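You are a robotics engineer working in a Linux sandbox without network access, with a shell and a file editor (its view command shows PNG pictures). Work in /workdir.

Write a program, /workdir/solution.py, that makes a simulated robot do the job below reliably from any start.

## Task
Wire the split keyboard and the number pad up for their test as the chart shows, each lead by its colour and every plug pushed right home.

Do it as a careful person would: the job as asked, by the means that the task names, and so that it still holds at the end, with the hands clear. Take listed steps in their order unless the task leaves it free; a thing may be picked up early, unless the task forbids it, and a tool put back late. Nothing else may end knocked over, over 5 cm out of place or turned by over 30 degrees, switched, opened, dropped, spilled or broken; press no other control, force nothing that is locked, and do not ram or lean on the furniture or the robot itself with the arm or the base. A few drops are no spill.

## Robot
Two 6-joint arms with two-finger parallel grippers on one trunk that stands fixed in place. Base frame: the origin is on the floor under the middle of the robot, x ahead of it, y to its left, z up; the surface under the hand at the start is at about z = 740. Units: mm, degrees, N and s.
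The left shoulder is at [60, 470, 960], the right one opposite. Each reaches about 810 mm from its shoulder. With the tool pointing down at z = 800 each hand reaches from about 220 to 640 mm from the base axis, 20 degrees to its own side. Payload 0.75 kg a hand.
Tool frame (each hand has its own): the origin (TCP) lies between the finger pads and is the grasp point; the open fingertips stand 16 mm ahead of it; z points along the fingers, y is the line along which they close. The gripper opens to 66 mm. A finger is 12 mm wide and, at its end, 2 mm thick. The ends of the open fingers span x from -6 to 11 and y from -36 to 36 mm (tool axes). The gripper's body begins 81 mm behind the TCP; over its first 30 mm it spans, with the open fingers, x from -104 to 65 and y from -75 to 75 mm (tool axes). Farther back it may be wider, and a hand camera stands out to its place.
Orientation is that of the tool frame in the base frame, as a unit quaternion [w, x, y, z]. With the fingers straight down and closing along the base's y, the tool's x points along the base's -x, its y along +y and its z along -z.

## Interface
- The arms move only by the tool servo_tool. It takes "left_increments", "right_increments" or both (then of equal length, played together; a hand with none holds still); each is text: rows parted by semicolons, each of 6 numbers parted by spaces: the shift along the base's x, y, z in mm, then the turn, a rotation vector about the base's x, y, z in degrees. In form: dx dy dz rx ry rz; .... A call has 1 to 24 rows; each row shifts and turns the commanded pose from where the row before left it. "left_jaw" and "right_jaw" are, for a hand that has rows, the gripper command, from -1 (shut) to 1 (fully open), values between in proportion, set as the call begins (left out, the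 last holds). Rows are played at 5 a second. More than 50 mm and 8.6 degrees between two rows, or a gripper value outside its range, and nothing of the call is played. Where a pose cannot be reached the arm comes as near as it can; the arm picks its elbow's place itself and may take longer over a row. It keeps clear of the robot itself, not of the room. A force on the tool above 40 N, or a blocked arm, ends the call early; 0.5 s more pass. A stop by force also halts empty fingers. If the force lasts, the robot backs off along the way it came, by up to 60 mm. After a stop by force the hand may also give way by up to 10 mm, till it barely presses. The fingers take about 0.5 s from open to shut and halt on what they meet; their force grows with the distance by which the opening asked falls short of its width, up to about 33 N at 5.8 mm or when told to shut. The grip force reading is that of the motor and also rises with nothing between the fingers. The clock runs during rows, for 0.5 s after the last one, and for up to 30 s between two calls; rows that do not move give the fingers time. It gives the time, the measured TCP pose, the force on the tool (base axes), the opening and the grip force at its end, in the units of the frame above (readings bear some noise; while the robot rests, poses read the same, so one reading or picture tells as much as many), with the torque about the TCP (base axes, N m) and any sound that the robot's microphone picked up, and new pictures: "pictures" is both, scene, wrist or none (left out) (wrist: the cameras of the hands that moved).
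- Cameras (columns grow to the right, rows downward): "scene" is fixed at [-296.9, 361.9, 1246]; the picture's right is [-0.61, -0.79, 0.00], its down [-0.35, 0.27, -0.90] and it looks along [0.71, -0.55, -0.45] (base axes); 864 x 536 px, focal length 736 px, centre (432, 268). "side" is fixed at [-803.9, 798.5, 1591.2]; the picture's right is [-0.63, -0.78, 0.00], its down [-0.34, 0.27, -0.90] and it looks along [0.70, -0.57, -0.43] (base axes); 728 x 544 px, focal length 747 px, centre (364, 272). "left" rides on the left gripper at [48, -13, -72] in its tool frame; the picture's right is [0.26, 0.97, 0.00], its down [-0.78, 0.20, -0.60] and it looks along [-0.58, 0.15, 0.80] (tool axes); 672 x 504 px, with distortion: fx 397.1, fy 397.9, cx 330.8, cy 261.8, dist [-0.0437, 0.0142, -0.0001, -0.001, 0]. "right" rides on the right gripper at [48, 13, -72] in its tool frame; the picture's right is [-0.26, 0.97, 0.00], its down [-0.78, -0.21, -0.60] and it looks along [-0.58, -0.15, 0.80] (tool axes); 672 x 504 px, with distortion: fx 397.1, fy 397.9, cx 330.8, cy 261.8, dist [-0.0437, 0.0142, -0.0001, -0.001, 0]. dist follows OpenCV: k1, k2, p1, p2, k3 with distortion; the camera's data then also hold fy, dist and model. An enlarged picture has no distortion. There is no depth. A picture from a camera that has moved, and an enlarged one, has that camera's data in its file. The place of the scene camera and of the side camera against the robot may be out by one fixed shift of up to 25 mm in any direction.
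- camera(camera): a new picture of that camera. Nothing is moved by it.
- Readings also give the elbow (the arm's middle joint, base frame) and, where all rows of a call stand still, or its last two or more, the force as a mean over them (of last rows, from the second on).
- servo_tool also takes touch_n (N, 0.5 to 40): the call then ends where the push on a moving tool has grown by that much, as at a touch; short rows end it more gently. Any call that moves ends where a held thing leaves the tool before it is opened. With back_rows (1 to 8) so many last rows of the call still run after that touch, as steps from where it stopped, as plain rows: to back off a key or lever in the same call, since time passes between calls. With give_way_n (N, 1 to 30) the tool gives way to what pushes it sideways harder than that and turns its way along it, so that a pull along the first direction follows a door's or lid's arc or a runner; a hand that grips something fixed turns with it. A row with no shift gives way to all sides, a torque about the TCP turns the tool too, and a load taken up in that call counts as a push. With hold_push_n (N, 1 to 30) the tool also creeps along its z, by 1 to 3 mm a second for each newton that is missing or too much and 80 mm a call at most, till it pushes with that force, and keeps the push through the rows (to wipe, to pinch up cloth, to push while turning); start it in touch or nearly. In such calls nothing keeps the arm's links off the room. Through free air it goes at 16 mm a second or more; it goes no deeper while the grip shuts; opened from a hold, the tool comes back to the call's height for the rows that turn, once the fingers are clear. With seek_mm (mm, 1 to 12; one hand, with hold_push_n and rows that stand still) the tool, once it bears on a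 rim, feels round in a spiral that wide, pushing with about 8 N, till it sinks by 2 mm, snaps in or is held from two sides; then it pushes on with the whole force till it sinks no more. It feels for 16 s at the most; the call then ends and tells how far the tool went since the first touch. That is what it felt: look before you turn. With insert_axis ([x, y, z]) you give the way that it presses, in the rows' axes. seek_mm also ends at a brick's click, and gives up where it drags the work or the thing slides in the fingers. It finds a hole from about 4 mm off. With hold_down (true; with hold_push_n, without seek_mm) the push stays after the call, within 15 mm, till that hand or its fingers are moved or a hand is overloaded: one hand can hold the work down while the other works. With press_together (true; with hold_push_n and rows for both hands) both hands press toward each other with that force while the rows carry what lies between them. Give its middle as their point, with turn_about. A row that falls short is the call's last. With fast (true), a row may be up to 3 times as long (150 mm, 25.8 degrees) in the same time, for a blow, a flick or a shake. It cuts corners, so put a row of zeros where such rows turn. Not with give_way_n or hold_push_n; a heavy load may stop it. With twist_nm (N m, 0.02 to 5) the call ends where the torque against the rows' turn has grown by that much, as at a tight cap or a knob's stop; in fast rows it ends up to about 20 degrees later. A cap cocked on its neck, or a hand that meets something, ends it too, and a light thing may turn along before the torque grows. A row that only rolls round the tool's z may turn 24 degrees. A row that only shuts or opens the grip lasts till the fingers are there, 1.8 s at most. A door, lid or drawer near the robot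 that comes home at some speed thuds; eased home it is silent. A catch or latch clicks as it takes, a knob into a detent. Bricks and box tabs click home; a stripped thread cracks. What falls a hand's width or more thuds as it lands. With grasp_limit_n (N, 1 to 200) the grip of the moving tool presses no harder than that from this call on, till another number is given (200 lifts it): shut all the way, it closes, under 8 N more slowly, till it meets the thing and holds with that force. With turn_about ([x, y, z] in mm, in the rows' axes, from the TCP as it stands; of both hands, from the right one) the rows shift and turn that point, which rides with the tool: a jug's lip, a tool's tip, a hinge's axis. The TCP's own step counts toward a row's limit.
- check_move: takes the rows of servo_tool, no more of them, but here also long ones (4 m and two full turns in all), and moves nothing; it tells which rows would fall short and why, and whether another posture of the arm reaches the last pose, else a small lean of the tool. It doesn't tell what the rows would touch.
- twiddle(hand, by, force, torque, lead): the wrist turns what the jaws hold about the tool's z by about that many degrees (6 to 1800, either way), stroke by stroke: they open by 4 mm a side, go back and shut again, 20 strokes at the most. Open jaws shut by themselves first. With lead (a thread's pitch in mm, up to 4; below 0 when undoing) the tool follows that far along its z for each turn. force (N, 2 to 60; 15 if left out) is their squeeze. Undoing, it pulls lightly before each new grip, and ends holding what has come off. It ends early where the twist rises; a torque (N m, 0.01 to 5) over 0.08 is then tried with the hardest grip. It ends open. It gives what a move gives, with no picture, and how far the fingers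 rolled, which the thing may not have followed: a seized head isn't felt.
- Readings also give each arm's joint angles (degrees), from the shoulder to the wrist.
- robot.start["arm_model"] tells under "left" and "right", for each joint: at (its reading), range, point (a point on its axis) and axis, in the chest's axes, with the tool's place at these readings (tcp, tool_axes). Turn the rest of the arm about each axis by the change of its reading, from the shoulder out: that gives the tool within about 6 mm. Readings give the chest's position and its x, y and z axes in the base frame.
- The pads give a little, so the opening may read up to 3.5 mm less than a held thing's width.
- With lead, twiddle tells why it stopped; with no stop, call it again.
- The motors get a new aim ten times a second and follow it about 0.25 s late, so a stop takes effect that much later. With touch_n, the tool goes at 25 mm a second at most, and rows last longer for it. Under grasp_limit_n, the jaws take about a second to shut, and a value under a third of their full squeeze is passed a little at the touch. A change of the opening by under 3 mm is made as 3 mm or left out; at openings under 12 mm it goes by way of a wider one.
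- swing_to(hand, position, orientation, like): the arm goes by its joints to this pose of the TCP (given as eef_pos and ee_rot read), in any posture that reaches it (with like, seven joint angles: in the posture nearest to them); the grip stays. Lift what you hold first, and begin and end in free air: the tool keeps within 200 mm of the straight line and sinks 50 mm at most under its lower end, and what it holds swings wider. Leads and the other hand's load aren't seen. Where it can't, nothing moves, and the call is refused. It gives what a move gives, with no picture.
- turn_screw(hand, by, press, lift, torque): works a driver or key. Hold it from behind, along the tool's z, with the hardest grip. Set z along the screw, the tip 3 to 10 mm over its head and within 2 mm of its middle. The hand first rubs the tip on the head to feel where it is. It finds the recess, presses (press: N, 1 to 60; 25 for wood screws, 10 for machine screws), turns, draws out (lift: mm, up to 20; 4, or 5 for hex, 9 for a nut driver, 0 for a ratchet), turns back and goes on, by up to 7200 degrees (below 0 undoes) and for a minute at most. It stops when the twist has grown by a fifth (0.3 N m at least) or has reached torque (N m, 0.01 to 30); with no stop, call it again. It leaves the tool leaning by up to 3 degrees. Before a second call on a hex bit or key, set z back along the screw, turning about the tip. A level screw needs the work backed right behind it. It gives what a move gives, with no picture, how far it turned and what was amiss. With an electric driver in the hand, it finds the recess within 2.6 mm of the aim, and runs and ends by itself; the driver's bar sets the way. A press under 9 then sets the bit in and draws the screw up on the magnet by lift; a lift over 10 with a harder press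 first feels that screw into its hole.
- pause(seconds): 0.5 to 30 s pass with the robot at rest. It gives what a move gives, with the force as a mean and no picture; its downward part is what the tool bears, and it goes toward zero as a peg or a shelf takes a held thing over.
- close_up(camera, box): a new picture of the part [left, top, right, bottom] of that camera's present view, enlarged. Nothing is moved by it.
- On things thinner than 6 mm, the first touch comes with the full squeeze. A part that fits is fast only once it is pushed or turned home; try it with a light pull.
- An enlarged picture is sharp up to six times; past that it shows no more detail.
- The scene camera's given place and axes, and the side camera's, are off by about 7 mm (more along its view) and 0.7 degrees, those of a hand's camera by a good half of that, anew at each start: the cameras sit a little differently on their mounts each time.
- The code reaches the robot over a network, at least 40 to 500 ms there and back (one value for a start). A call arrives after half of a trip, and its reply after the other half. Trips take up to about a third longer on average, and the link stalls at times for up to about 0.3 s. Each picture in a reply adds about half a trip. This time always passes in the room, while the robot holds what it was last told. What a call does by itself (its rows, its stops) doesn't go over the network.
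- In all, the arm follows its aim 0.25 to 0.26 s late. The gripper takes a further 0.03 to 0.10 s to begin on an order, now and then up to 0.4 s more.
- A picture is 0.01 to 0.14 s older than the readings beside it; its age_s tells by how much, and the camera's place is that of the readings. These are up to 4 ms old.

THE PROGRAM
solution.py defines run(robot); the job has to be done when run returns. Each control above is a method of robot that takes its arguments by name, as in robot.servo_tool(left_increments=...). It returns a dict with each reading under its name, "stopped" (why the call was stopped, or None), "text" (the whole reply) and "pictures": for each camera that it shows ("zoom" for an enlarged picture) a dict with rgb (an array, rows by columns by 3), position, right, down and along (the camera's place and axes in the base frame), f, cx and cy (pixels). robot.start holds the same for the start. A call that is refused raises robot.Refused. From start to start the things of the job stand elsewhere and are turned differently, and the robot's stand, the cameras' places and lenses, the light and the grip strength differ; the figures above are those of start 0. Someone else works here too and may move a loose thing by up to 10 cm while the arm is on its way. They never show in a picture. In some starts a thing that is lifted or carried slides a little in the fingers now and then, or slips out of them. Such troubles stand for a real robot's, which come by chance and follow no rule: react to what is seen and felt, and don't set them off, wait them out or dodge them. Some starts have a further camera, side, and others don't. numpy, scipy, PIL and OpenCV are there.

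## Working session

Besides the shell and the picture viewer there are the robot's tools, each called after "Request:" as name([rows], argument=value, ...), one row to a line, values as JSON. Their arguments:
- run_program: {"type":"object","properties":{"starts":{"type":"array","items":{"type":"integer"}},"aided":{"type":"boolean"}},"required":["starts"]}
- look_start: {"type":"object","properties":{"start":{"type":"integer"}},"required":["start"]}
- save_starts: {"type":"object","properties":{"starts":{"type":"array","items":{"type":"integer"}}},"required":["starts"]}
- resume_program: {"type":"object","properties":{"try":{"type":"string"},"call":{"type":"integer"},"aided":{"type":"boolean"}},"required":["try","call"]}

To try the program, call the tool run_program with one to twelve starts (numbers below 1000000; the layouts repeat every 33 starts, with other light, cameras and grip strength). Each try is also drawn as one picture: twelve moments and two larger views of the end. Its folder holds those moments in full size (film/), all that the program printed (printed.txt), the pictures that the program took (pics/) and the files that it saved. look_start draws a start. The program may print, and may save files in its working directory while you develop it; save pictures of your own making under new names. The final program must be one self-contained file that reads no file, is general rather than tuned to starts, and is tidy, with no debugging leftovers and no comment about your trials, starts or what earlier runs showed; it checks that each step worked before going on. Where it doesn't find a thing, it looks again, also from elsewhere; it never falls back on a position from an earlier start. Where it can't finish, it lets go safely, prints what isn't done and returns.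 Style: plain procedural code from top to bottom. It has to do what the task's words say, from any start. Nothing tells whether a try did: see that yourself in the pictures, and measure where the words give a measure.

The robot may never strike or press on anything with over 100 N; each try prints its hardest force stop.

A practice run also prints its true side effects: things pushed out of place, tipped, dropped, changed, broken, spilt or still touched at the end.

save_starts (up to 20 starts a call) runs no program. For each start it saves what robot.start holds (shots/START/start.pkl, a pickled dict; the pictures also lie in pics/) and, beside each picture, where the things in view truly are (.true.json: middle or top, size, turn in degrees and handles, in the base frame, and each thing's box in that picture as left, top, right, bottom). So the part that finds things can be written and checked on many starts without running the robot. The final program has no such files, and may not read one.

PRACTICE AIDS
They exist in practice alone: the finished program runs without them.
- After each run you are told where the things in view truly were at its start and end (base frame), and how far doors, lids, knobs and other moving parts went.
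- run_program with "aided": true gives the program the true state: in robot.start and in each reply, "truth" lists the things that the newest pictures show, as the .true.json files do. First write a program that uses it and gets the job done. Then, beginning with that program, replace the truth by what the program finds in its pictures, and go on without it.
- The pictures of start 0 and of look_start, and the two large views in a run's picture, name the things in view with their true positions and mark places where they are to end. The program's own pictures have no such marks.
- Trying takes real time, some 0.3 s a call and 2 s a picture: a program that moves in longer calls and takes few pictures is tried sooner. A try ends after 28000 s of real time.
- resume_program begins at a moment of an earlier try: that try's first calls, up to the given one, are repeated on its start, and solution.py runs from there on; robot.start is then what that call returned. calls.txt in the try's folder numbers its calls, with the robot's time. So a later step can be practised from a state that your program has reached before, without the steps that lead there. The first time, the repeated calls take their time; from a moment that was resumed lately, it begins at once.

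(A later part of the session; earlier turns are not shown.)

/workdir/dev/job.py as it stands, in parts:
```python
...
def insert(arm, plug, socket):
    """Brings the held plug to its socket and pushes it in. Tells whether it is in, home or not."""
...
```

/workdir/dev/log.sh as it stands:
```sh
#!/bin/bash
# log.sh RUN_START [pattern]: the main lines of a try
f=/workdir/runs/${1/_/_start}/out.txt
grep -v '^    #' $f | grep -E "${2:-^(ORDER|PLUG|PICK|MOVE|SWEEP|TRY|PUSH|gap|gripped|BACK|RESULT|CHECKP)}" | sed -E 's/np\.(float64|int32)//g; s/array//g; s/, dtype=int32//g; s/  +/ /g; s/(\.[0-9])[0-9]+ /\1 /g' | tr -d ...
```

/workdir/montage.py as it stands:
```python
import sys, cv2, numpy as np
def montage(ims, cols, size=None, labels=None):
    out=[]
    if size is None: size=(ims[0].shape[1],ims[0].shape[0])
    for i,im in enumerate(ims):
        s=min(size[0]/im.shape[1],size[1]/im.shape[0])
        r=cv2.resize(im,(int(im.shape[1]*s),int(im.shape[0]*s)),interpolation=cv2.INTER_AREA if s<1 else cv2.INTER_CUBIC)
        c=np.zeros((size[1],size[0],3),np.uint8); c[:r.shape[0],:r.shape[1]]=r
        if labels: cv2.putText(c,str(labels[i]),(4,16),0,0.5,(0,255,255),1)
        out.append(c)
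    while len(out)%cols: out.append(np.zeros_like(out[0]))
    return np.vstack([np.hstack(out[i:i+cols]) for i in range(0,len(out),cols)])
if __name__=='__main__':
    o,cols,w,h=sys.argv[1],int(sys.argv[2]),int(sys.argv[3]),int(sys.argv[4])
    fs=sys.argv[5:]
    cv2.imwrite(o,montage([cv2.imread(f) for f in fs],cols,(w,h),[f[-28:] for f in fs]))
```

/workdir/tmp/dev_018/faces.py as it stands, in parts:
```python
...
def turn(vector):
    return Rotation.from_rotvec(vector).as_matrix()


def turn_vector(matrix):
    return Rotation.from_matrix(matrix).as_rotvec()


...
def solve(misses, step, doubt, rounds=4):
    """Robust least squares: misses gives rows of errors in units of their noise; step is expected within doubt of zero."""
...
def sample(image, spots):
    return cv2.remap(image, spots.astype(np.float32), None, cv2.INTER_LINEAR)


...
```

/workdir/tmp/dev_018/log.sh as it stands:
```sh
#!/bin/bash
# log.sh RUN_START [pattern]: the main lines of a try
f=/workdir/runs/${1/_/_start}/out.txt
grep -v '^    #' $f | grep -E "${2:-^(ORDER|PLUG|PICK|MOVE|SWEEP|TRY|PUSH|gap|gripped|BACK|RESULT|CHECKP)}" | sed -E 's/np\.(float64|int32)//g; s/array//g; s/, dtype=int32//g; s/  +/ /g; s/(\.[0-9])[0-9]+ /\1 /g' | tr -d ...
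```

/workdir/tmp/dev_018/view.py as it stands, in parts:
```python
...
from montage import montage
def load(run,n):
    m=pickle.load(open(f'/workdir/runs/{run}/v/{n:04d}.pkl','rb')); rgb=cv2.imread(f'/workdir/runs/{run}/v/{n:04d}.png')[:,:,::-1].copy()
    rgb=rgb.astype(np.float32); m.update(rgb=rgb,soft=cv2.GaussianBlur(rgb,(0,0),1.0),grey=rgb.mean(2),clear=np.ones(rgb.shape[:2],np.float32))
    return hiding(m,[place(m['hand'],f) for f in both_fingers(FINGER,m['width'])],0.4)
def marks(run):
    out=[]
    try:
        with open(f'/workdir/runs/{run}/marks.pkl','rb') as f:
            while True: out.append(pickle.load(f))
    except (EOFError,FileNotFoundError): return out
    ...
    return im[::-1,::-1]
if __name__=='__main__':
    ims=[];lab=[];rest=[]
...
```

```bash
cd /workdir; for s in 0 4 19 30 9 16; do echo == $s; dev/log.sh 019_$s '^(TRY|PUSH|pushed|touch)' 110 | cut -c1-90 | head -24; done
```

```text
== 0
pushed right half 4.2 [ 4.2 0.2 -1.61]
pushed left half 0.3 [ 0.3 -2.4 0.33]
pushed number pad 3.5 [ 3.5 -1.7 -1.85]
touch [ 0.3 -7.0 -0.31] [ 0.3 0.3 -0.31] [-5.2 3.9 -0.4]
TRY small jack right half left 20 home True [13.8 -0.1 0.94]
touch [ 1.1 -5.9 -0.79] [ 1.1 1.4 -0.79] [-5.4 1.8 0.1]
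TRY small jack left half left 20 home True [14.3 0.4 0.72]
touch [ 0.1 5.4 -0.49] [ 0.1 -1.4 -0.49] [-11. -11.8 1.8]
TRY narrow usb left half right 30 home False [ 0.7 -0.9 0.71]
touch [0.2 7.4 1.37] [0.2 0.5 1.37] [-6.4 0.4 2.4]
TRY narrow usb left half right 30 home False [ 1.0 -0.3 0.58]
touch [-0.1 6.9 0.35] [-0.1 0.0 0.35] [-11.9 -11.8 1.5]
TRY narrow usb left half right 30 home False [ 0.5 -0.5 0.23]
pushed left half -0.3 [-0.3 -0.4 -1.12]
touch [-1.2 6.4 -0.6 ] [-1.2 -0.4 -0.6 ] [-3.2 3.4 -0.5]
TRY narrow usb left half right 30 home True [ 6.4 -0.7 0.58]
pushed number pad -0.8 [-0.8 0.0 -1.13]
pushed number pad -0.6 [-0.6 -0.5 -1.25]
pushed number pad -0.9 [-0.9 0.8 0.09]
PUSH AGAIN 3.7 False
PUSH AGAIN 0.2 False
pushed number pad -1.1 [-1.1 -0.8 -1.48]
pushed number pad -1.3 [-1.3 0.0 -1.55]
== 4
pushed right half 9.3 [ 9.3 0.5 -0.14]
pushed left half 4.4 [ 4.4 1.8 -1.04]
pushed number pad -0.0 [-0.0 0.4 -0.54]
touch [ 0.7 5.3 -0.19] [ 0.7 -1.5 -0.19] [-15. -13.6 2.1]
TRY narrow usb left half right 30 home True [ 7.1 -0.4 -0.04]
touch [ 0.4 -6.5 -1.19] [ 0.4 0.8 -1.19] [-11.7 9.4 2. ]
TRY small jack right half left 20 home True [14.8 0.3 0.93]
touch [ 1.5 -6.1 -0.59] [ 1.5 1.2 -0.59] [-8. 5.8 1. ]
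TRY small jack left half left 30 home True [15.7 1.7 0.51]
PUSH AGAIN 6.4 False
PUSH AGAIN 0.1 False
PUSH AGAIN 8.8 False
PUSH AGAIN 0.0 False
PUSH AGAIN 8.2 False
PUSH AGAIN 0.0 False
== 19
pushed right half 17.1 [17.1 -1.2 -2.31]
pushed left half 1.0 [ 1.0 -1.2 -0.87]
pushed number pad 4.3 [ 4.3 0.2 -0.81]
touch [ 2.5 -4.8 -0.71] [ 2.5 2.4 -0.71] [ 1. -1.6 -5.8]
TRY small jack right half left 20 home True [15.1 -1.2 -0.64]
touch [ 2.5 -6.1 -0.13] [ 2.5 1.2 -0.13] [-12.2 7.7 2.5]
TRY small jack left half left 20 home True [14.6 -0.0 0.96]
touch [ 2.4 -4.3 -1.27] [ 2.4 2.4 -1.27] [ 3.8 -7.2 -3.2]
TRY narrow usb left half left 25 home True [ 7.0 -0.7 1.55]
== 30
pushed right half 3.0 [ 3.0 0.8 -0.84]
pushed left half 15.9 [15.9 0.8 -2.05]
pushed number pad -0.1 [-0.1 -0.1 -0.31]
touch [ 2.2 -5.0 -0.12] [ 2.2 2.2 -0.12] [ 1.1 -5.7 -5.5]
TRY small jack right half left 20 home True [17.1 -2.3 0.87]
touch [ 1.1 -7.8 -0.58] [ 1.1 -0.5 -0.58] [-10.9 8.2 2.9]
TRY small jack left half left 20 home True [14.1 -1.6 0.94]
touch [ 0.6 5.3 -0.08] [ 0.6 -1.5 -0.08] [-8.4 -9.2 2. ]
TRY narrow usb number pad right 20 home True [ 7.3 -0.3 0.35]
touch [-5.0 -9.3 -0.69] [-5.0 -2.4 -0.69] [ 1.9 -12.9 -4.9]
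TRY narrow usb left half left 20 home True [ 9.1 -1.7 2.35]
PUSH AGAIN 3.2 False
pushed left half 0.7 [ 0.7 0.3 -0.13]
touch [ -5.1 -10.4 0.34] [-5.1 -3.5 0.34] [ 0.6 -10.2 -3. ]
TRY narrow usb left half left 20 home True [10.3 -2.3 -0.15]
PUSH AGAIN 3.4 False
touch [-4.8 -8.2 0.26] [-4.8 -1.3 0.26] [ 3. -14.2 -3.6]
TRY narrow usb left half left 20 home False [ 0.0 -1.4 -0.34]
touch [ 0.5 -8.1 1.18] [ 0.5 -1.3 1.18] [-6.1 0.5 2.3]
TRY narrow usb left half left 20 home False [-0.2 -0.9 -0.27]
touch [ -0.2 -10.6 1.09] [-0.2 -3.7 1.09] [-3.3 -3.3 3.3]
TRY narrow usb left half left 20 home False [ 0.1 -2.2 -0.2 ]
pushed left half -1.2 [-1.2 -0.0 -0.6 ]
touch [ -4.7 -10.5 -0.04] [-4.7 -3.6 -0.04] [ 1.1 -13.3 -5.1]
== 9
pushed right half 7.3 [ 7.3 4.0 -1.19]
pushed left half 11.2 [11.2 1.7 -2.36]
pushed number pad 15.6 [15.6 -0.7 -2.87]
touch [ 5.8 -1.1 2.16] [5.8 6.1 2.16] [-9.2 5.6 -0.2]
TRY small jack right half left 20 home False [16.2 -4.9 0.73]
PUSH AGAIN 4.4 False
PUSH AGAIN 5.0 False
PUSH AGAIN 5.4 False
touch [ 3.0 -5.1 1.27] [3.0 2.1 1.27] [-5.5 1. 1.3]
TRY small jack left half left 30 home True [15.5 -2.7 0.14]
touch [ 3.2 -3.0 1.46] [3.2 3.7 1.46] [-9.6 6.3 -1.7]
TRY narrow usb left half left 30 home True [ 7.9 -2.1 -0.01]
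PUSH AGAIN 2.6 False
PUSH AGAIN 5.2 True
== 16
pushed right half 14.1 [14.1 -3.4 -0.84]
pushed left half 5.2 [ 5.2 -1.6 -0.86]
pushed number pad -0.2 [-0.2 1.2 -0.72]
touch [ 0.3 -5.9 -0.21] [ 0.3 1.3 -0.21] [-2.5 -0.9 -4.9]
TRY small jack right half left 20 home True [13.5 2.4 0.35]
touch [ 1.1 -5.2 0.23] [1.1 2.1 0.23] [-1.4 -4.3 -4.2]
TRY small jack left half left 20 home False [17.5 4.9 0.66]
PUSH AGAIN 3.8 True
touch [0.4 6.2 1.31] [ 0.4 -0.5 1.31] [-10.7 -6.7 3.1]
TRY narrow usb number pad right 20 home False [ 1.3 -1.7 -0.25]
touch [0.0 5.8 2.01] [ 0.0 -1. 2.01] [-15.1 -12.8 3.5]
TRY narrow usb number pad right 20 home False [ 0.1 -0.2 0.24]
touch [0.5 6.6 2.38] [ 0.5 -0.1 2.38] [-7.5 -1.1 3.3]
TRY narrow usb number pad right 20 home False [0.1 0.0 0.23]
pushed number pad -0.6 [-0.6 -0.1 0.48]
pushed number pad -0.3 [-0.3 0.9 -1.65]
pushed number pad -0.4 [-0.4 2.9 1.6 ]
touch [ 0.2 -5.6 -0.85] [ 0.2 1.2 -0.85] [ 1. -4.6 -1.7]
TRY narrow usb left half left 20 home False [ 1.0 -1. 0.05]
touch [ 0.0 -6.9 0.83] [ 0.0 -0.0 0.83] [-14.6 12.5 2.2]
TRY narrow usb left half left 20 home False [ 0.5 -1.1 0.29]
touch [ 0.1 -6.2 0.42] [0.1 0.6 0.42] [-10.7 7.7 2.7]
TRY narrow usb left half left 20 home False [ 0.7 -0.7 -0.38]
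pushed left half -0.6 [-0.6 -4.0 -0.9 ]
```

```bash
cd /workdir; grep -E "^(survey right|rail|pushed|socket right|socket number)" runs/019_start0/out.txt | sed -E 's/  +/ /g' | cut -c1-160 | head -22; for s in 4 19 9; do echo; awk '/CHECKPOINT.*number pad/{c++} c==1' runs/019_start$s/out.txt | grep -E "^(again|face|held|touch|RESULT|PLUG|down on|survey)" | sed -E 's/  +/ /g' | cut -c1-140 | head -10; done
```

```text
survey right half [451.07 166.79 779.47 1.59 -2.84 -3.85] 0.92
rail 7 [-1.04 0.4 -2.01]
rail 11 [ 3.56 2.5 -0.31]
rail 11 [ 3.86 0.3 -2.71]
rail 15 [ 4.26 0.2 -1.61]
pushed right half 4.26 [ 4.26 0.2 -1.61]
survey right half [457.48 165.54 780.46 1.86 -3.15 -1.42] 0.91
socket right half LINK left 20 [452.61 165.1 776.18 1.65 -3.08 -1.47] 7 w0.2 m0.0 s0.5 s0.2 s0.1 s0.2 T[505.0, 168.0, 785.0]/90.0/1
rail 7 [-0.32 0.27 -2.27]
rail 11 [ 0.28 -2.03 -0.07]
rail 15 [ 0.38 -2.43 0.33]
pushed left half 0.38 [ 0.38 -2.43 0.33]
rail 7 [ 1.2 -0.2 0.85]
rail 7 [ 3.4 -3. -0.85]
rail 7 [ 3.2 -1.7 -0.85]
rail 11 [ 3.4 -1.8 -1.15]
rail 15 [ 3.5 -1.7 -1.85]
pushed number pad 3.50 [ 3.5 -1.7 -1.85]
socket number pad USB right 20 [473.22 -93. 787.13 -4.01 3.53 -7.87] 7 w0.2 m0.0 s0.4 s0.0 s1.4 T[522.0, -107.0, 786.0]/92.0/0
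rail 7 [-0.41 -0.57 -1.52]
rail 11 [-0.41 -0.07 -1.32]
rail 15 [-0.31 -0.47 -1.12]


again number pad USB [-1. -0.09 0.68 0.87 -0.4 1.31] 5 7 T[523.0, -48.0, 786.0]/90.0/0
down on yellow [383.17 288.57 744.07] 130 [(0.94, array([0, 0], dtype=int32))]
PLUG yellow narrow usb [384.19 302.56 743.71 0.42 3.14 85.69] number pad room 88.95
down on yellow [340. 71.24 744.16] 130 [(0.94, array([-10, -7], dtype=int32)), (0.43, array([ 14, -109], dtype=int32))]
PLUG yellow narrow usb [322.12 75.07 751.83 9.16 16.08 124.2 ] number pad room 142.04
down on yellow [335.89 69.38 744.47] 130 [(0.83, array([-3, -5], dtype=int32)), (0.37, array([ 26, -17], dtype=int32))]
PLUG yellow narrow usb [320.8 72.81 750.24 4.92 16.32 136.21] number pad room 141.25
down on yellow [325. 31.24 750.51] 130 [(0.91, array([-7, -9], dtype=int32)), (0.89, array([ 45, -65], dtype=int32))]
down on yellow [298. 14. 744.45] 55 [(0.96, array([21, 6], dtype=int32))]
PLUG yellow narrow usb [308.7 31.59 741.89 -6.53 13.06 134.07] number pad room 155.85

again number pad USB [ 0.31 0.01 0.03 0. 0.01 -0.12] 6 7 T[623.0, -56.0, 786.0]/90.0/0
down on yellow [364.5 261.9 744. ] 130 [(0.95, array([0, 0], dtype=int32))]
PLUG yellow narrow usb [362.8 274.19 744.85 -0.09 3.6 99.84] number pad room 182.52
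down on yellow [385. 69.72 745.36] 130 [(0.59, array([ -4, -13], dtype=int32))]
PLUG yellow narrow usb [373.14 63.46 756.03 -2.26 -5.91 122.61] number pad room 185.81
down on yellow [386.21 63.11 755.3 ] 130 [(0.84, array([ -9, -13], dtype=int32))]
PLUG yellow narrow usb [367.4 58.2 753.45 5.02 -6.76 137.16] number pad room 189.03
down on yellow [377.67 48.79 752.1 ] 130 [(0.76, array([1, 2], dtype=int32))]
PLUG yellow narrow usb [367.13 59.51 753.36 7.54 -7.37 136.87] number pad room 189.31
down on yellow [383.45 59.77 751.49] 130 [(0.79, array([-4, -9], dtype=int32))]
```

```bash
cd /workdir; awk '/CHECKPOINT.*blue left half/{c++} c==1' runs/019_start0/out.txt | grep -E "^(again|face|held|touch|ready|feel [05]|push |TRY|true)" | sed -E 's/  +/ /g; s/\[ /[/g' | cut -c1-130 | head -34; awk '/CHECKPOINT.*blue left half/{c++} c==1' runs/019_start0/out.txt | grep -E "^(again|face|held|touch|ready|feel|push |TRY|true)" | sed -E 's/  +/ /g; s/\[ /[/g' | cut -c1-130 | grep -B16 -m1 "home True"
```

```text
again left half USB [0.91 0.33 -0.32 -0.11 -0.08 -0.48] 8 9 T[523.0, 25.0, 786.0]/90.0/0
held [-9.21 0.35 21.4 0.17 29.74 1.43] 0.94
held [-8.9 0.3 21.35 0.35 29.91 1.34] 0.93
face [-0.25 -0.4 -0.87 0.01 0. -0. ] 4 1 m 0.00 T[523.0, 25.0, 786.0]/90.0/0
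touch [0.14 5.45 -0.49] [0.14 -1.4 -0.49] [-11. -11.8 1.8]
held [-8.96 0.23 21.45 0.28 29.86 1.15] 0.92
face [-0. 0.08 0.2 -0. 0. 0. ] 2 1 m 0.00 T[523.0, 25.0, 786.0]/90.0/0
ready [0. 0. 0.] [-3.01 -0.87 -1.18]
feel 0 [-0.54 0.38 3.17] [-5.9 -9.1 2.4]
feel 5 [1.01 0.17 0.86] [-3.4 1.5 2.3]
ready [0. 0. 0.9] [-2.81 0.57 0.32]
feel 0 [-1.21 0.3 1.16] [-6.5 -8.5 1. ]
feel 5 [0.72 -1. 1.11] [-9.7 -11.4 0.6]
ready [0. 0. -0.9] [-2.58 -0.46 -0.89]
feel 0 [-0.72 0.91 1.1 ] [-4.3 -4.1 2. ]
feel 5 [0.9 1.18 0.82] [-1.2 7.1 4.7]
ready [0. 1. 0.3] [-1.76 1.77 2.31]
feel 0 [-0.02 3.55 3.81] [-6.5 -9.1 2.6]
feel 5 [0.67 1.05 0.67] [-0.4 6.7 4.9]
ready [0. -1. -0.3] [-2.71 -0.41 0.22]
feel 0 [-1.05 1.33 0.75] [-7.4 -8.8 1.4]
feel 5 [0.74 -0.91 0.71] [-1.4 6.7 1.3]
TRY narrow usb left half right 30 home False [0.74 -0.91 0.71]
true T[523.0, 25.0, 786.0]/90.0/0 T[449.0, -11.0, 780.0]/-91.0/89
held [-8.86 0.03 21.42 0.31 30.01 0.21] 0.93
face [-0.05 -0.23 -0.14 0. 0. -0. ] 4 1 m 0.00 T[523.0, 25.0, 786.0]/90.0/0
touch [0.28 7.41 1.37] [0.28 0.56 1.37] [-6.4 0.4 2.4]
held [-8.89 0.05 21.31 0.06 29.86 0.29] 0.91
face [-0. 0.02 0.09 -0. 0. 0. ] 2 1 m 0.00 T[523.0, 25.0, 786.0]/90.0/0
ready [0. 0. 0.] [-2.63 -1.16 -1.86]
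feel 0 [-0.85 1.16 1.02] [-5.8 -8.9 1.2]
feel 5 [0.67 0.68 0.94] [-1.3 5.9 -1.3]
ready [0. 0. 0.9] [-2.12 -0.64 0.54]
feel 0 [-1.48 1.01 1.37] [-7.2 -10.3 0.3]
feel 1 [-1.03 1.39 0.84] [-1. 1. 2.]
feel 2 [0.65 1.25 0.42] [-3.7 6.9 3.1]
feel 3 [0.65 1.25 0.52] [-6. 0.2 2.1]
feel 4 [0.83 -0.13 0.69] [-3.1 2.7 3.3]
feel 5 [1.01 -0.03 0.64] [-4.7 2.9 4.3]
ready [0. 1. 0.3] [-3. 1.08 0.3 ]
feel 0 [-0.21 2.54 2.78] [-5.7 -9.5 2.3]
feel 1 [-0.21 2.47 2.68] [-6.8 -0.9 1.5]
feel 2 [-0.15 2.65 2.73] [-6.6 1.8 4. ]
feel 3 [0.69 1.48 0.58] [-3.7 4.1 3.1]
feel 4 [0.72 0.23 0.64] [-3. -0.8 1.7]
feel 5 [1.41 0.54 0.54] [-5.4 1.6 2.6]
push 5 (0, 0, 0) [1.82 0.71 0.54] False [-13.4 -11.9 4.1] 
push 12 (0, 0, 0) [3.41 0.5 0.44] False [-5. 13.5 -5.9] 
push 19 (0, 0, 0) [6.41 -0.79 0.84] True [-21.4 -8.1 -1.3] 
push 19 (0, 0, 0) [6.49 -0.77 0.58] True [-26. -12.1 0.8] 
TRY narrow usb left half right 30 home True [6.49 -0.77 0.58]
```

```bash
cd /workdir; for s in 4 19 9; do grep -E "^(held|ready|feel|push |TRY)" runs/019_start$s/out.txt | sed -E 's/  +/ /g; s/\[ /[/g' | cut -c1-100 | awk '/^held/{b=$0; next} {b=b"\n"$0} /^TRY narrow/{print b}' | grep -v "^feel [1-4]" | head -24; echo; done
```

```text
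held [-8.51 -0.2 25.21 -2.63 29.6 0.93] 0.91
ready [0. 0. 0.] [-3.35 -0.19 -1.04]
feel 0 [0.05 0.71 2.16] [-11.1 -12.1 2.8]
push 5 (0, 0, 0) [1.94 0.71 0.39] False [-18.6 -14.1 3. ] 
push 12 (0, 0, 0) [3.92 0.2 0.66] False [-2.9 12.2 -3.6] 
push 19 (0, 0, 0) [7.02 -0.48 -0.04] True [-28.3 -12.6 1.1] 
push 19 (0, 0, 0) [7.12 -0.48 -0.04] True [-29.1 -12.5 1.9] 
TRY narrow usb left half right 30 home True [7.12 -0.48 -0.04]

held [-9.16 0.17 23.45 -0.43 25.74 0.26] 0.93
ready [0. 0. 0.] [-2.34 -1.14 -0.29]
feel 0 [-1.38 -0.18 0.15] [-7.7 7.4 2.4]
feel 5 [1.22 -0.6 0.4 ] [-1.6 -4.2 3.7]
ready [0. 0. 0.9] [-2.45 0.1 0.2 ]
feel 0 [-1.51 -0.11 0.75] [-7.7 9.4 1.2]
feel 5 [0.01 0.71 0.85] [-12.5 10.2 1. ]
ready [0. 0. -0.9] [-2.61 -0.09 -1.1 ]
feel 0 [-0.24 -0.75 1.41] [-7.2 8.5 3.3]
feel 5 [1.96 -0.77 1.05] [-2.8 -2.1 8.1]
push 5 (0, 0, 0) [1.95 -0.88 1.25] False [-14.7 10.6 3.5] 
push 12 (0, 0, 0) [3.32 -0.77 1.65] False [-11.4 0.2 -1.4] 
push 19 (0, 0, 0) [6.89 -0.52 1.6 ] True [-19.2 2.5 0. ] 
push 19 (0, 0, 0) [7.02 -0.79 1.55] True [-28.3 11. 0.6] 
TRY narrow usb left half left 25 home True [7.02 -0.79 1.55]

held [-11.02 0.72 24.98 2.35 31.47 0.48] 0.87
ready [0. 0. 0.] [-2.93 -0.38 0.59]
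feel 0 [-0.9 -0.19 0.05] [-11.6 11.4 2.5]
push 5 (0, 0, 0) [3.24 -1.72 -0.37] False [-18.4 13.4 2.8] 
push 12 (0, 0, 0) [5.26 -1.61 -0.33] False [-2.7 -10.1 -5.1] 
push 19 (0, 0, 0) [5.73 -1.21 -0.49] False [-26. 8.7 0. ] 
push 26 (0, 0, 0) [7.66 -1.46 0.57] True [0.4 -1.4 -0.2] STOPPED
push 26 (0, 0, 0) [7.97 -2.19 -0.01] True [3.4 -6.3 2.2] STOPPED
TRY narrow usb left half left 30 home True [7.97 -2.19 -0.01]
```

```bash
cd /workdir; f() { awk -v pat="$2" '/^    #/{n=$1} $0~pat{print n, $0}' runs/019_start$1/out.txt | sed -E 's/  +/ /g; s/\[ /[/g' | cut -c1-135; }; f 4 '^(gap|PUSH|again|survey number|socket|RESULT)' | head -30; echo; f 9 '^(gap|PUSH|again (right|left)|socket (right|left)|push |TRY|touch|face)' | head -42
```

```text
#26 socket right half LINK left 20 [516.68 166.91 778.33 -3.22 0.51 -0.3 ] 7 w0.2 m0.0 s0.2 s0.2 s0.1 s0.1 T[573.0, 168.0, 786.0]/90.0/
#40 socket left half LINK left 30 [514.73 18.37 776.81 -3.1 1.39 0.03] 10 w0.3 w0.2 m0.0 m0.1 s0.1 s0.0 s0.2 T[572.0, 20.0, 786.0]/91.0
#46 socket left half USB right 30 [521.74 20.65 783.98 -0.95 0.93 0.53] 10 w0.3 w0.2 m0.1 m0.0 s0.3 s0.2 s0.4 s1.3 T[572.0, 20.0, 786.0
#48 survey number pad [521.01 -104.17 781.25 -1.06 -0.03 0.05] 0.90
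#56 survey number pad [540.19 -106.4 762.05 -7.47 -3.24 -2.11] 0.45
#58 survey number pad [522.21 -104.87 781.74 -0.87 0.07 0.15] 0.91
#60 survey number pad [539.67 -106.21 761.98 -7.92 -3.12 -2.29] 0.44
#62 survey number pad [521.37 -104.56 782.82 -0.72 0.39 -0.09] 0.89
#64 survey number pad [539.75 -106.22 761.53 -7.73 -3.27 -1.92] 0.54
#66 survey number pad [521.72 -104.08 780.78 -1.21 -0.14 0.2 ] 0.87
#68 socket tester PAD right 20 [520.94 -278.57 780.97 -0.74 0.09 0.49] 39 w0.3 w0.4 w0.3 w0.4 w0.2 w0.2 m0.1 m0.0 m0.3 m0.4 c0.2 c0.2 c
#71 socket tester KEYS right 20 [521.05 -278.32 780.11 -0.95 0.1 0.4 ] 35 w0.3 w0.4 w0.3 w0.2 w0.1 m0.0 m0.0 m0.1 m0.3 c0.2 c0.1 
#74 socket tester MIC right 20 [521.4 -278.49 779.82 -1.11 0.26 0.42] 37 w0.0 w0.3 w0.2 w0.1 w0.2 w0.2 m0.2 m0.0 m0.0 m0.1 c0.4 c0.2 c0
#77 socket tester POWER right 20 [521.35 -278.57 780.09 -1.12 0.47 0.55] 36 w0.4 w0.1 w0.3 w0.1 w0.2 m0.1 m0.0 m0.1 c0.2 c0.1 
#80 socket microphone OUT right 20 [521.16 -445.86 779.87 -0.91 0.67 0.98] 17 w0.0 w0.1 m0.2 c0.2 c0.0 c0.0 c0.1 
#83 socket supply OUT right 20 [521.15 -545.74 779.84 -0.74 0.99 0.87] 15 w0.0 w0.2 m0.2 c0.1 c0.1 c0.1 c0.0 
#144 again left half USB [0.29 -0.2 -0.15 -0.18 0.36 -0.07] 9 10 T[572.0, 20.0, 786.0]/91.0/0
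#187 again left half USB [0.25 0.27 0.93 -0.17 0.33 -0.19] 8 10 T[572.0, 20.0, 786.0]/91.0/0
#187 gap narrow usb [1.2 -0.39 -0.73 0.93 1.47 -0.88] 0.88
#187 RESULT blue left half True
#193 again right half LINK [0.35 0.26 0.25 0.04 -0.06 0.26] 5 6 T[573.0, 168.0, 786.0]/90.0/0
#254 again right half LINK [-0.91 -2.1 -1.03 -0.36 0.03 0.13] 6 7 T[573.0, 168.0, 786.0]/90.0/0
#254 gap small jack [0.84 0.18 0.11 0.18 -1.36 -0. ] 0.81
#254 RESULT red right half True
#259 again left half LINK [-0.7 0.16 0.29 0.23 0.36 0.08] 8 9 T[572.0, 20.0, 786.0]/91.0/0
#321 again left half LINK [-1.39 0.98 -1.26 0.21 0.22 -0.78] 7 10 T[573.0, 20.0, 786.0]/90.0/0
#321 gap small jack [0.76 -0.15 0.1 0.7 -0.96 1.03] 0.82
#321 RESULT red left half True
#327 again left half USB [-0.35 0.7 -0.06 -0.15 0.04 -0.85] 7 10 T[573.0, 20.0, 786.0]/90.0/0
#327 gap narrow usb [1.23 -0.02 -0.67 1.87 -2.04 -3.87] 0.91

#34 socket right half LINK left 20 [545.19 237.55 779.5 -4.89 2.22 -1.39] 7 w0.1 m0.0 s0.2 s0.2 s0.6 s1.7 T[602.0, 224.0, 785.0]/87.0/1
#49 socket left half LINK left 30 [568.49 85.31 777.97 -3.8 2.65 0.54] 9 w0.3 w0.4 m0.0 m0.0 s0.2 s0.7 s0.4 s0.4 T[621.0, 75.0, 786.0]/
#54 socket left half USB left 30 [565.75 85.68 780.38 -4.23 4.04 -0.65] 10 w0.2 w0.1 m0.1 m0.1 s0.4 s0.1 s0.5 s1.6 T[621.0, 75.0, 786.0
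#154 again right half LINK [0.62 0.43 0.05 0.04 -0.37 0.06] 6 7 T[602.0, 224.0, 785.0]/87.0/1
#169 face [0.43 -1.26 1.06 -0.01 0. 0.01] 1 1 m 0.00 T[602.0, 224.0, 785.0]/87.0/1
#173 touch [5.82 -1.18 2.16] [5.82 6.17 2.16] [-9.2 5.6 -0.2]
#174 face [-0.05 -0.37 2.07 -0.02 0. 0.01] 1 1 m 0.00 T[602.0, 224.0, 785.0]/87.0/1
#194 push 5 (0, 0, 0) [4.82 -2.84 0.81] False [-16.4 4.9 2.6] 
#195 push 5 (0, 0, 0) [7.68 -3.04 0.66] False [-16.9 5.2 3.6] 
#196 push 5 (0, 0, 0) [7.82 -3.12 0.51] False [-19.2 7.4 3.2] 
#197 push 12 (0, 0, 0) [11.13 -3.8 1.96] False [1.1 -7.1 -4.5] 
#198 push 12 (0, 0, 0) [12.3 -3.99 1.79] False [-22.5 4.9 1.8] 
#199 push 19 (0, 0, 0) [12.47 -4.06 1.7 ] False [-28.9 3.7 2.2] 
#200 push 26 (0, 0, 0) [12.77 -4.1 1.49] False [-22. -2.8 4.2] 
#201 push 26 (0, 0, 2) [12.77 -3.69 1.8 ] False [-30.1 1.4 -6.2] 
#202 push 26 (0, 0, -2) [13.74 -4.37 0.53] False [-1.4 0.9 -0.7] STOPPED
#203 push 22 (0, 2, 0) [14.84 -4.19 1.22] False [-25.7 1.6 -5.3] 
#204 push 22 (0, -2, 0) [16.22 -4.9 0.73] False [2.2 -1.7 -0.9] STOPPED
#204 TRY small jack right half left 20 home False [16.22 -4.9 0.73]
#212 again right half LINK [-3.52 -1.16 0.43 -0.55 0.22 2.71] 5 7 T[605.0, 225.0, 785.0]/90.0/1
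#212 gap small jack [-4.43 0.1 -1.46 0.84 -2.14 0.66] 0.84
#219 push 5 (0, 0, 0) [10.94 -3. 0.98] False [-11.9 2.7 -1.3] 
#220 push 12 (0, 0, 0) [11.19 -2.88 0.65] False [-15.8 1.3 -1.1] 
#221 push 19 (0, 0, 0) [13.07 -2.66 1.05] False [-17.3 -0.7 -2.5] 
#222 push 26 (0, 0, 0) [13.46 -2.6 1.08] False [-29.2 0.5 1.3] 
#223 push 26 (0, 0, 2) [13.56 -2.53 1.38] False [-20.5 -3.4 -4.8] 
#224 push 26 (0, 0, -2) [13.89 -2.64 1.24] False [-32.7 2.5 4.5] 
#225 push 26 (0, 2, 0) [13.96 -2.53 1.28] False [-22.1 -4.5 -3.3] 
#226 push 26 (0, -2, 0) [15.22 -3.01 1.22] False [-37.2 7.9 2. ] 
#226 PUSH AGAIN 4.43 False
#233 again right half LINK [-1.21 3.05 1. -0.76 0.87 2.51] 6 7 T[606.0, 227.0, 786.0]/90.0/0
#233 gap small jack [-5.05 0.16 -1.21 0.75 -1.53 0.42] 0.84
#241 push 5 (0, 0, 0) [11.29 -3.95 -1.86] False [-16.2 5.6 0.9] 
#242 push 12 (0, 0, 0) [11.48 -3.92 -1.76] False [-7.9 -4.1 -4.4] 
#243 push 19 (0, 0, 0) [11.71 -3.76 -1.79] False [-9.8 -5.5 -6. ] 
#244 push 26 (0, 0, 0) [11.81 -3.56 -1.39] False [-22.7 -2.1 -6.9] 
#245 push 26 (0, 0, 2) [11.91 -3.56 -1.19] False [-11.9 -8.1 -8.1] 
#246 push 26 (0, 0, -2) [12.14 -3.66 -1.32] False [-19.5 -3.8 4.6] 
#247 push 26 (0, 2, 0) [12.11 -3.53 -1.1 ] False [-25.3 -1.9 -6.4] 
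#248 push 26 (0, -2, 0) [11.46 -3.97 -0.83] False [-3.8 2.2 1.1] STOPPED
#248 PUSH AGAIN 5.05 False
#255 again right half LINK [-3.49 1.58 -1.75 -0.61 0.72 2.83] 5 7 T[606.0, 227.0, 786.0]/90.0/1
```

```bash
cd /workdir; f() { awk -v pat="$2" '/^    #/{n=$1} $0~pat{print n, $0}' runs/019_start$1/out.txt | sed -E 's/  +/ /g; s/\[ /[/g' | cut -c1-150; }; for s in 0 19 30 16; do f $s '^socket (right|left|number)' | cut -d' ' -f1,3-; done;  f 4 '^(gap|PUSH)' | tail -n +5 | head -8; ls runs/019_start4/v | grep png | head -24 | tr '\n' ' '; ls runs/019_start30/v | grep png | head -20 | tr '\n' ' '
```

```text
#25 right half LINK left 20 [452.61 165.1 776.18 1.65 -3.08 -1.47] 7 w0.2 m0.0 s0.5 s0.2 s0.1 s0.2 T[505.0, 168.0, 785.0]/90.0/1
#38 left half LINK left 20 [471.22 22.26 780.61 1.64 -1.62 -1.16] 10 w0.4 w0.2 m0.0 m0.1 s0.4 s0.0 s0.3 T[523.0, 25.0, 786.0]/90.0/0
#44 left half USB right 30 [469.55 28.25 782.51 2.36 -0.3 -3.43] 10 w0.3 w0.2 m0.0 m0.1 s0.4 s0.4 s0.0 T[523.0, 25.0, 786.0]/90.0/0
#59 number pad USB right 20 [473.22 -93. 787.13 -4.01 3.53 -7.87] 7 w0.2 m0.0 s0.4 s0.0 s1.4 T[522.0, -107.0, 786.0]/92.0/0
#28 right half LINK left 20 [469.55 218.09 782.6 -2.54 3.73 -1.41] 7 w0.2 m0.0 s0.2 s0.2 s0.7 s1.8 T[523.0, 211.0, 786.0]/90.0/0
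#41 left half LINK left 20 [469.38 79.18 778.84 -1.05 2.35 -0.56] 10 w0.4 w0.4 m0.0 m0.2 s0.2 s0.1 s0.3 s0.2 T[523.0, 75.0, 786.0]/90.0/0
#46 left half USB left 25 [472.43 80.96 781.48 -1.01 5.39 -1.22] 10 w0.3 w0.2 m0.0 m0.0 s0.4 s0.0 s0.5 T[523.0, 75.0, 786.0]/90.0/0
#62 number pad USB right 20 [472.69 -46.83 779.84 -1.1 -1.48 -0.16] 7 w0.1 m0.0 s0.2 s0.5 s0.1 s0.9 T[523.0, -48.0, 786.0]/90.0/0
#37 right half LINK left 20 [399.28 234.64 775.21 -0.78 -0.89 0.5 ] 7 w0.2 m0.0 s0.9 s0.3 s0.1 s0.2 T[453.0, 227.0, 785.0]/88.0/1
#54 left half LINK left 20 [421.08 79.7 779.26 -1.08 0.89 0.4 ] 10 w0.4 w0.4 m0.0 m0.1 s0.3 s0.1 s0.3 s0.1 T[471.0, 72.0, 786.0]/88.0/0
#59 left half USB left 20 [424.16 70.13 775.47 2.5 1.53 4.56] 10 w0.8 w0.6 m0.0 m0.0 s0.8 s0.0 s0.6 T[471.0, 72.0, 786.0]/88.0/0
#73 number pad USB right 20 [417.91 -54.34 779.11 2.73 1.36 -3.05] 7 w0.1 m0.1 s0.2 s0.2 s0.2 s0.2 T[473.0, -55.0, 786.0]/90.0/0
#28 right half LINK left 20 [471.57 216.4 780.46 2.49 -1.44 -0.53] 7 w0.2 m0.0 s0.1 s0.3 s0.0 T[519.0, 227.0, 786.0]/94.0/0
#44 left half LINK left 20 [447.57 66.33 777.1 2.37 -3.24 -0.65] 10 w0.4 w0.3 m0.0 m0.1 s0.3 s0.0 s0.3 T[502.0, 76.0, 785.0]/94.0/1
#53 left half USB left 20 [451.28 66.92 777.33 2.44 -3.48 -0.13] 10 w0.5 w0.3 m0.0 m0.1 s0.2 s0.1 s0.8 s0.1 T[502.0, 76.0, 785.0]/94.0/1
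#67 number pad USB right 20 [472.12 -37.26 790.04 -4.49 2.22 -3.18] 7 w0.2 m0.0 s0.3 s0.0 s1.3 T[523.0, -55.0, 786.0]/90.0/0
#333 gap small jack [-6.49 -1.61 7.83 -1.37 0.35 1.04] 0.80
#339 PUSH AGAIN 6.49 False
#346 gap small jack [-0.14 0. 0.79 -0.13 -1.18 -0.84] 0.81
#360 PUSH AGAIN 0.14 False
#367 gap small jack [0.75 -0.11 0.09 0.04 -0.82 1.06] 0.82
#373 gap narrow usb [0.97 -0.05 -0.52 1.65 -1.95 -3.87] 0.92
#379 gap small jack [-8.8 -2.13 10.62 -1.48 1.46 1.46] 0.79
#384 PUSH AGAIN 8.80 False
0002.png 0004.png 0006.png 0008.png 0011.png 0014.png 0024.png 0025.png 0027.png 0029.png 0038.png 0039.png 0041.png 0044.png 0045.png 0047.png 0049.png 0057.png 0059.png 0061.png 0063.png 0065.png 0067.png 0069.png 0002.png 0004.png 0006.png 0008.png 0011.png 0013.png 0015.png 0017.png 0019.png 0021.png 0023.png 0026.png 0035.png 0036.png 0038.png 0040.png 0052.png 0053.png 0055.png 0057.png 
```

```bash
cd /workdir; ls runs/019_start4/v | grep png | awk '$1>328 && $1<346' | tr '\n' ' '; ls runs/019_start30/v | grep png | awk '$1>56 && $1<64' | tr '\n' ' '; python dev/view.py 019_4:57,334 019_0:58,59,61 019_30:57,58,60 4 400
```

```text
Traceback (most recent call last):
  File "/workdir/dev/view.py", line 37, in <module>
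    v=load(run,int(n.rstrip('p'))); ims.append(overlay(v,[] if n.endswith('p') else ms)); lab.append(a.split(':')[0]+' '+n)
  File "/workdir/dev/view.py", line 6, in load
    m=pickle.load(open(f'/workdir/runs/{run}/v/{n:04d}.pkl','rb')); rgb=cv2.imread(f'/workdir/runs/{run}/v/{n:04d}.png')[:,:,::-1].copy()
                  ~~~~^^^^^^^^^^^^^^^^^^^^^^^^^^^^^^^^^^^^^^^^^^^
FileNotFoundError: [Errno 2] No such file or directory: '/workdir/runs/019_start0/v/0059.pkl'
```

View /workdir/tmp/m.png

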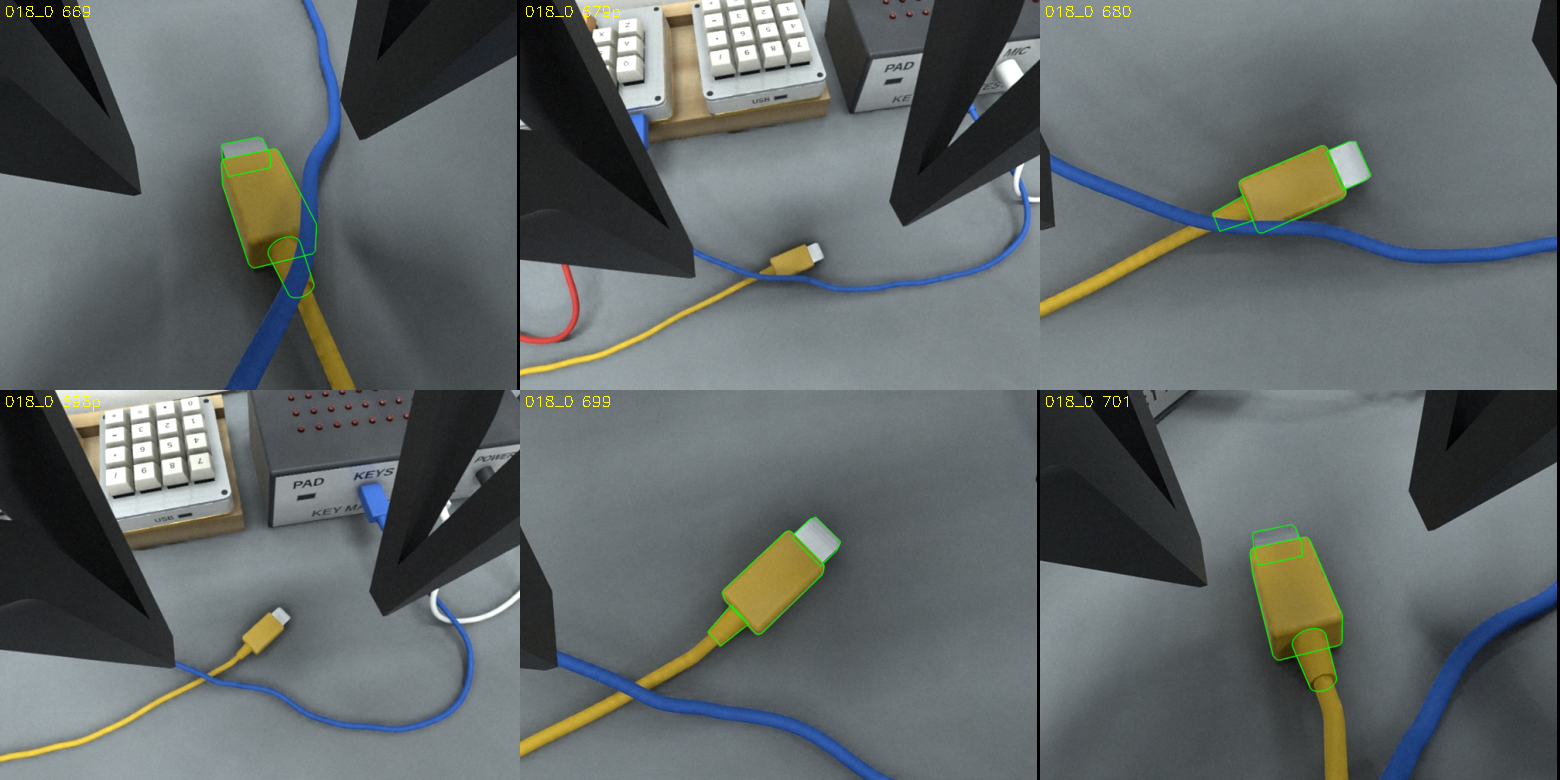

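```bash
cd /workdir; python - <<'E'
s=open('dev/view.py').read()
s=s.replace("def load(run,n):\n","def load(run,n):\n    import os\n    while not os.path.exists(f'/workdir/runs/{run}/v/{n:04d}.pkl'): n+=1\n")
s=s.replace("lab.append(a.split(':')[0]+' '+n)","lab.append(a.split(':')[0]+' '+str(v['n']))")
open('dev/view.py','w').write(s)
E
python dev/view.py 019_4:57,332 019_0:57,58,59 019_30:57,58,60 4 400
```

```text
(no output)
```

View /workdir/tmp/m.png

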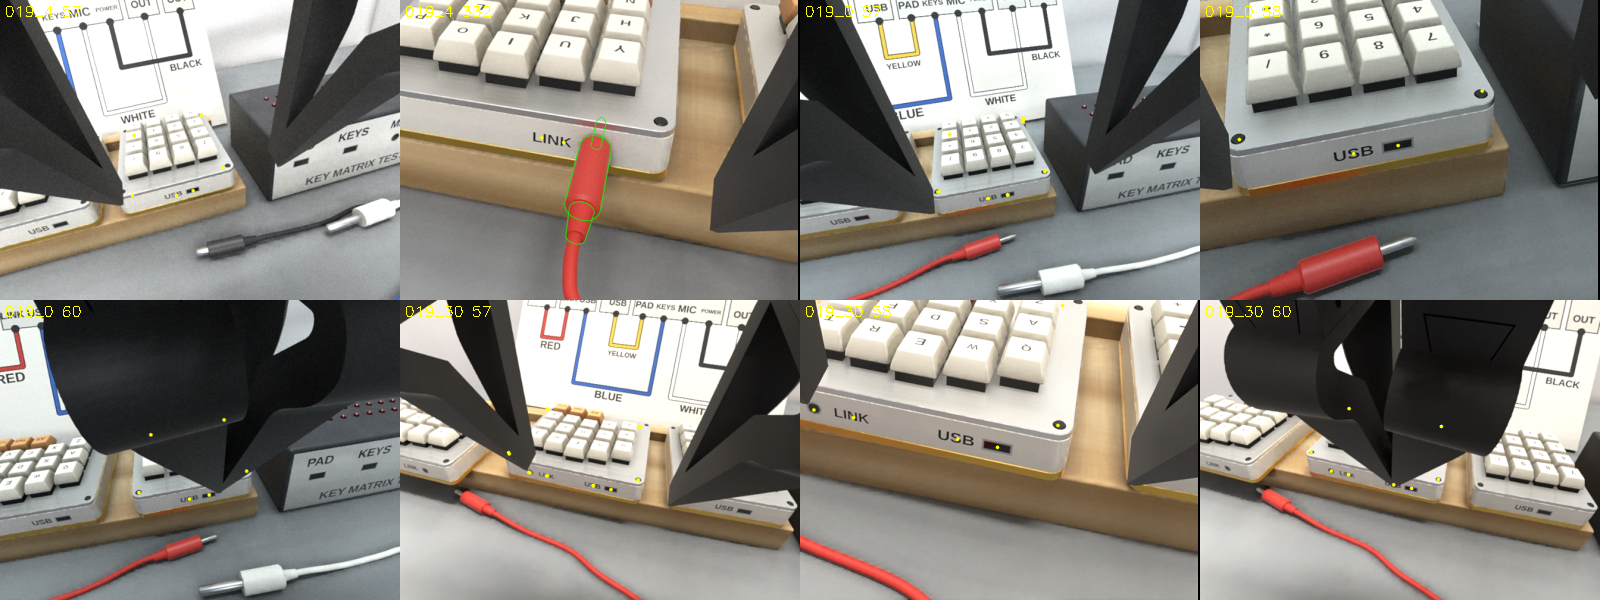

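```bash
cd /workdir; cat > dev/d3.py <<'E'
import sys,pickle,glob; sys.path.insert(0,'/workdir/dev')
from job import *
from view import load,marks
def straight_edges(view):
    lines = cv2.createLineSegmentDetector().detect(np.uint8(np.clip(view['grey'] * 120 / np.median(view['grey']), 0, 255)))[0].reshape(-1, 2, 2)
    length = norm(lines[:, 0] - lines[:, 1], axis=1)
    keep = (length > 25) & (sample(cv2.erode(view['clear'],np.ones((7,7))), lines.mean(1)[:, None])[:, 0] > 0.99)
    flat = cv2.undistortPoints(((lines[keep] - view['centre']) / view['focal']).reshape(-1, 1, 2), np.eye(3), view['dist']).reshape(-1, 2, 2)
    rays = np.dstack([flat, np.ones(flat.shape[:2])]) @ view['pose'][:3, :3].T
    normals = np.cross(rays[:, 0], rays[:, 1])
    return normals / norm(normals, axis=1)[:, None], length[keep], lines[keep]
def twist(views):
    data=[(v['hand'][:3,:3],*straight_edges(v)[:2]) for v in views]
    normals=np.vstack([n@R for R,n,l in data]); axes=np.vstack([np.repeat(R[None],len(l),0) for R,n,l in data]); length=np.concatenate([l for _,_,l in data])
    step=np.zeros(3)
    for width in (5,3,2,1.2,0.8,0.5,0.5,0.4):
        n=normals@turn(step).T
        miss=np.einsum('kij,kj->ki',axes,n)
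        which=abs(miss).argmin(1); k=np.arange(len(n)); m=miss[k,which]
        slope=np.cross(n,axes[k,which])
        w=length/(1+(m/np.radians(width))**2)**2
        step=turn_vector(turn(-np.linalg.solve((slope.T*w)@slope+np.eye(3),(slope.T*w)@m))@turn(step))
    return step, np.linalg.eigvalsh((slope.T*w)@slope)
if __name__=='__main__':
  for run in sys.argv[1:]:
    run=run.replace('_','_start'); print(run)
    last={}
    for n,tag,d in marks(run):
        if tag=='face' and n<110: last[n]=d
    per={'left':[],'right':[]}
    for n,d in last.items():
        v=load(run,n)
        if v['width']<60 or v['focal'][0]>500: continue
        s,e=twist([v]); R=v['hand'][:3,:3]; per[v['side']].append(v)
        ref=turn_vector(R.T@d['pose'][:3,:3].T@R)
        print('  ',n,v['side'][0],np.int32(v['hand'][:3,3]),np.degrees(s),np.int32(e),'face',np.degrees(ref),len(d['centres']))
    for side,vs in per.items(): print('  ALL',side,np.degrees(twist(vs)[0]))
E
python dev/d3.py 019_0 019_19 | sed -E 's/  +/ /g'
```

```text
019_start0
 14 l [396 179 852] [ 0.7 2.15 -3.83] [ 123 270 1332] face [-0.06 2.86 -4.16] 6
 23 l [390 133 854] [ 0.73 1.64 -2. ] [ 163 291 1543] face [ 1.06 3.09 -1.94] 6
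 28 l [408 25 856] [ 0.81 1.57 -1.75] [ 57 208 2547] face [ 0.45 1.95 -1.92] 8
 36 l [412 57 862] [ 0.81 1.89 -1.53] [ 83 308 2088] face [ 1.14 1.63 -1.64] 8
 42 r [407 -15 843] [-0.5 -1.98 -4.92] [ 3 140 1388] face [ 0.31 0.25 -4.15] 8
 47 r [ 407 -103 861] [-0.98 -8.98 -4.93] [ 44 308 1347] face [-0.51 0.51 -5.9 ] 6
 57 r [ 409 -110 863] [-0.43 1.81 -3.84] [ 42 300 955] face [-6.49 -3.49 -6.02] 6
 62 r [ 412 -206 861] [-0.1 1.24 -4.34] [ 39 336 1896] face [ 0.39 0.95 -4.27] 15
 65 r [ 408 -252 861] [-0.22 0.81 -4.38] [ 94 199 1880] face [ 0.26 0.73 -4.25] 15
 68 r [ 409 -302 862] [ 0.08 0.62 -4.15] [ 176 204 1925] face [-0.16 0.81 -4.21] 15
 71 r [ 409 -348 861] [-0.26 0.7 -4.26] [ 123 334 1962] face [-0.18 0.5 -4.11] 15
 74 r [ 410 -445 860] [-0.36 0.42 -4.17] [ 197 485 2123] face [-0.23 0.1 -4.08] 7
 77 r [ 408 -548 857] [-0.53 0.11 -4.14] [ 95 321 2823] face [-0.44 -0.1 -4.07] 7
 ALL left [ 0.69 1.46 -1.8 ]
 ALL right [-0.38 0.7 -4.33]
019_start19
 14 l [394 224 851] [-0.91 -2.15 1.05] [ 183 222 1095] face [-0.15 -1.78 1.56] 6
 26 l [408 180 856] [-0.91 -1.94 0.24] [ 208 329 2068] face [-2.9 -3.7 -0.48] 6
 31 l [408 75 855] [ -0.3 -21.59 -0.11] [ 1 156 3077] face [-5.01 -4.53 -1.97] 8
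 39 l [415 124 862] [-0.87 -1.9 -0.08] [ 177 330 2042] face [-1.15 -2.36 -0.14] 8
 44 l [406 44 859] [-0.19 -5.76 -0.23] [ 64 178 2709] face [-1.53 -5.36 -0.69] 8
 50 r [400 -52 845] [-0.45 1.79 0.26] [ 109 221 2076] face [0.06 1.25 0.23] 6
 60 r [413 -58 860] [-0.83 1.66 0.25] [ 75 377 2175] face [-1.08 1.48 0.22] 6
 65 r [ 412 -159 862] [-1.04 1.69 0.46] [ 76 420 2609] face [-0.79 1.3 0.57] 15
 68 r [ 408 -201 864] [-1.01 1.22 0.6 ] [ 115 241 2292] face [-0.91 1.18 0.63] 15
 71 r [ 409 -252 860] [-0.99 1.14 0.71] [ 196 261 2082] face [-1. 1.18 0.69] 15
 74 r [ 409 -299 861] [-0.96 0.92 0.8 ] [ 167 382 2135] face [-0.89 0.91 0.8 ] 15
 77 r [ 412 -395 862] [-1.01 0.39 0.73] [ 225 557 2821] face [-0.86 0.21 0.84] 7
 80 r [ 413 -500 857] [-0.8 0.15 0.72] [ 122 392 3196] face [-0.71 -0.16 0.81] 7
 ALL left [-0.7 -1.62 -0.17]
 ALL right [-1.01 0.96 0.57]
```

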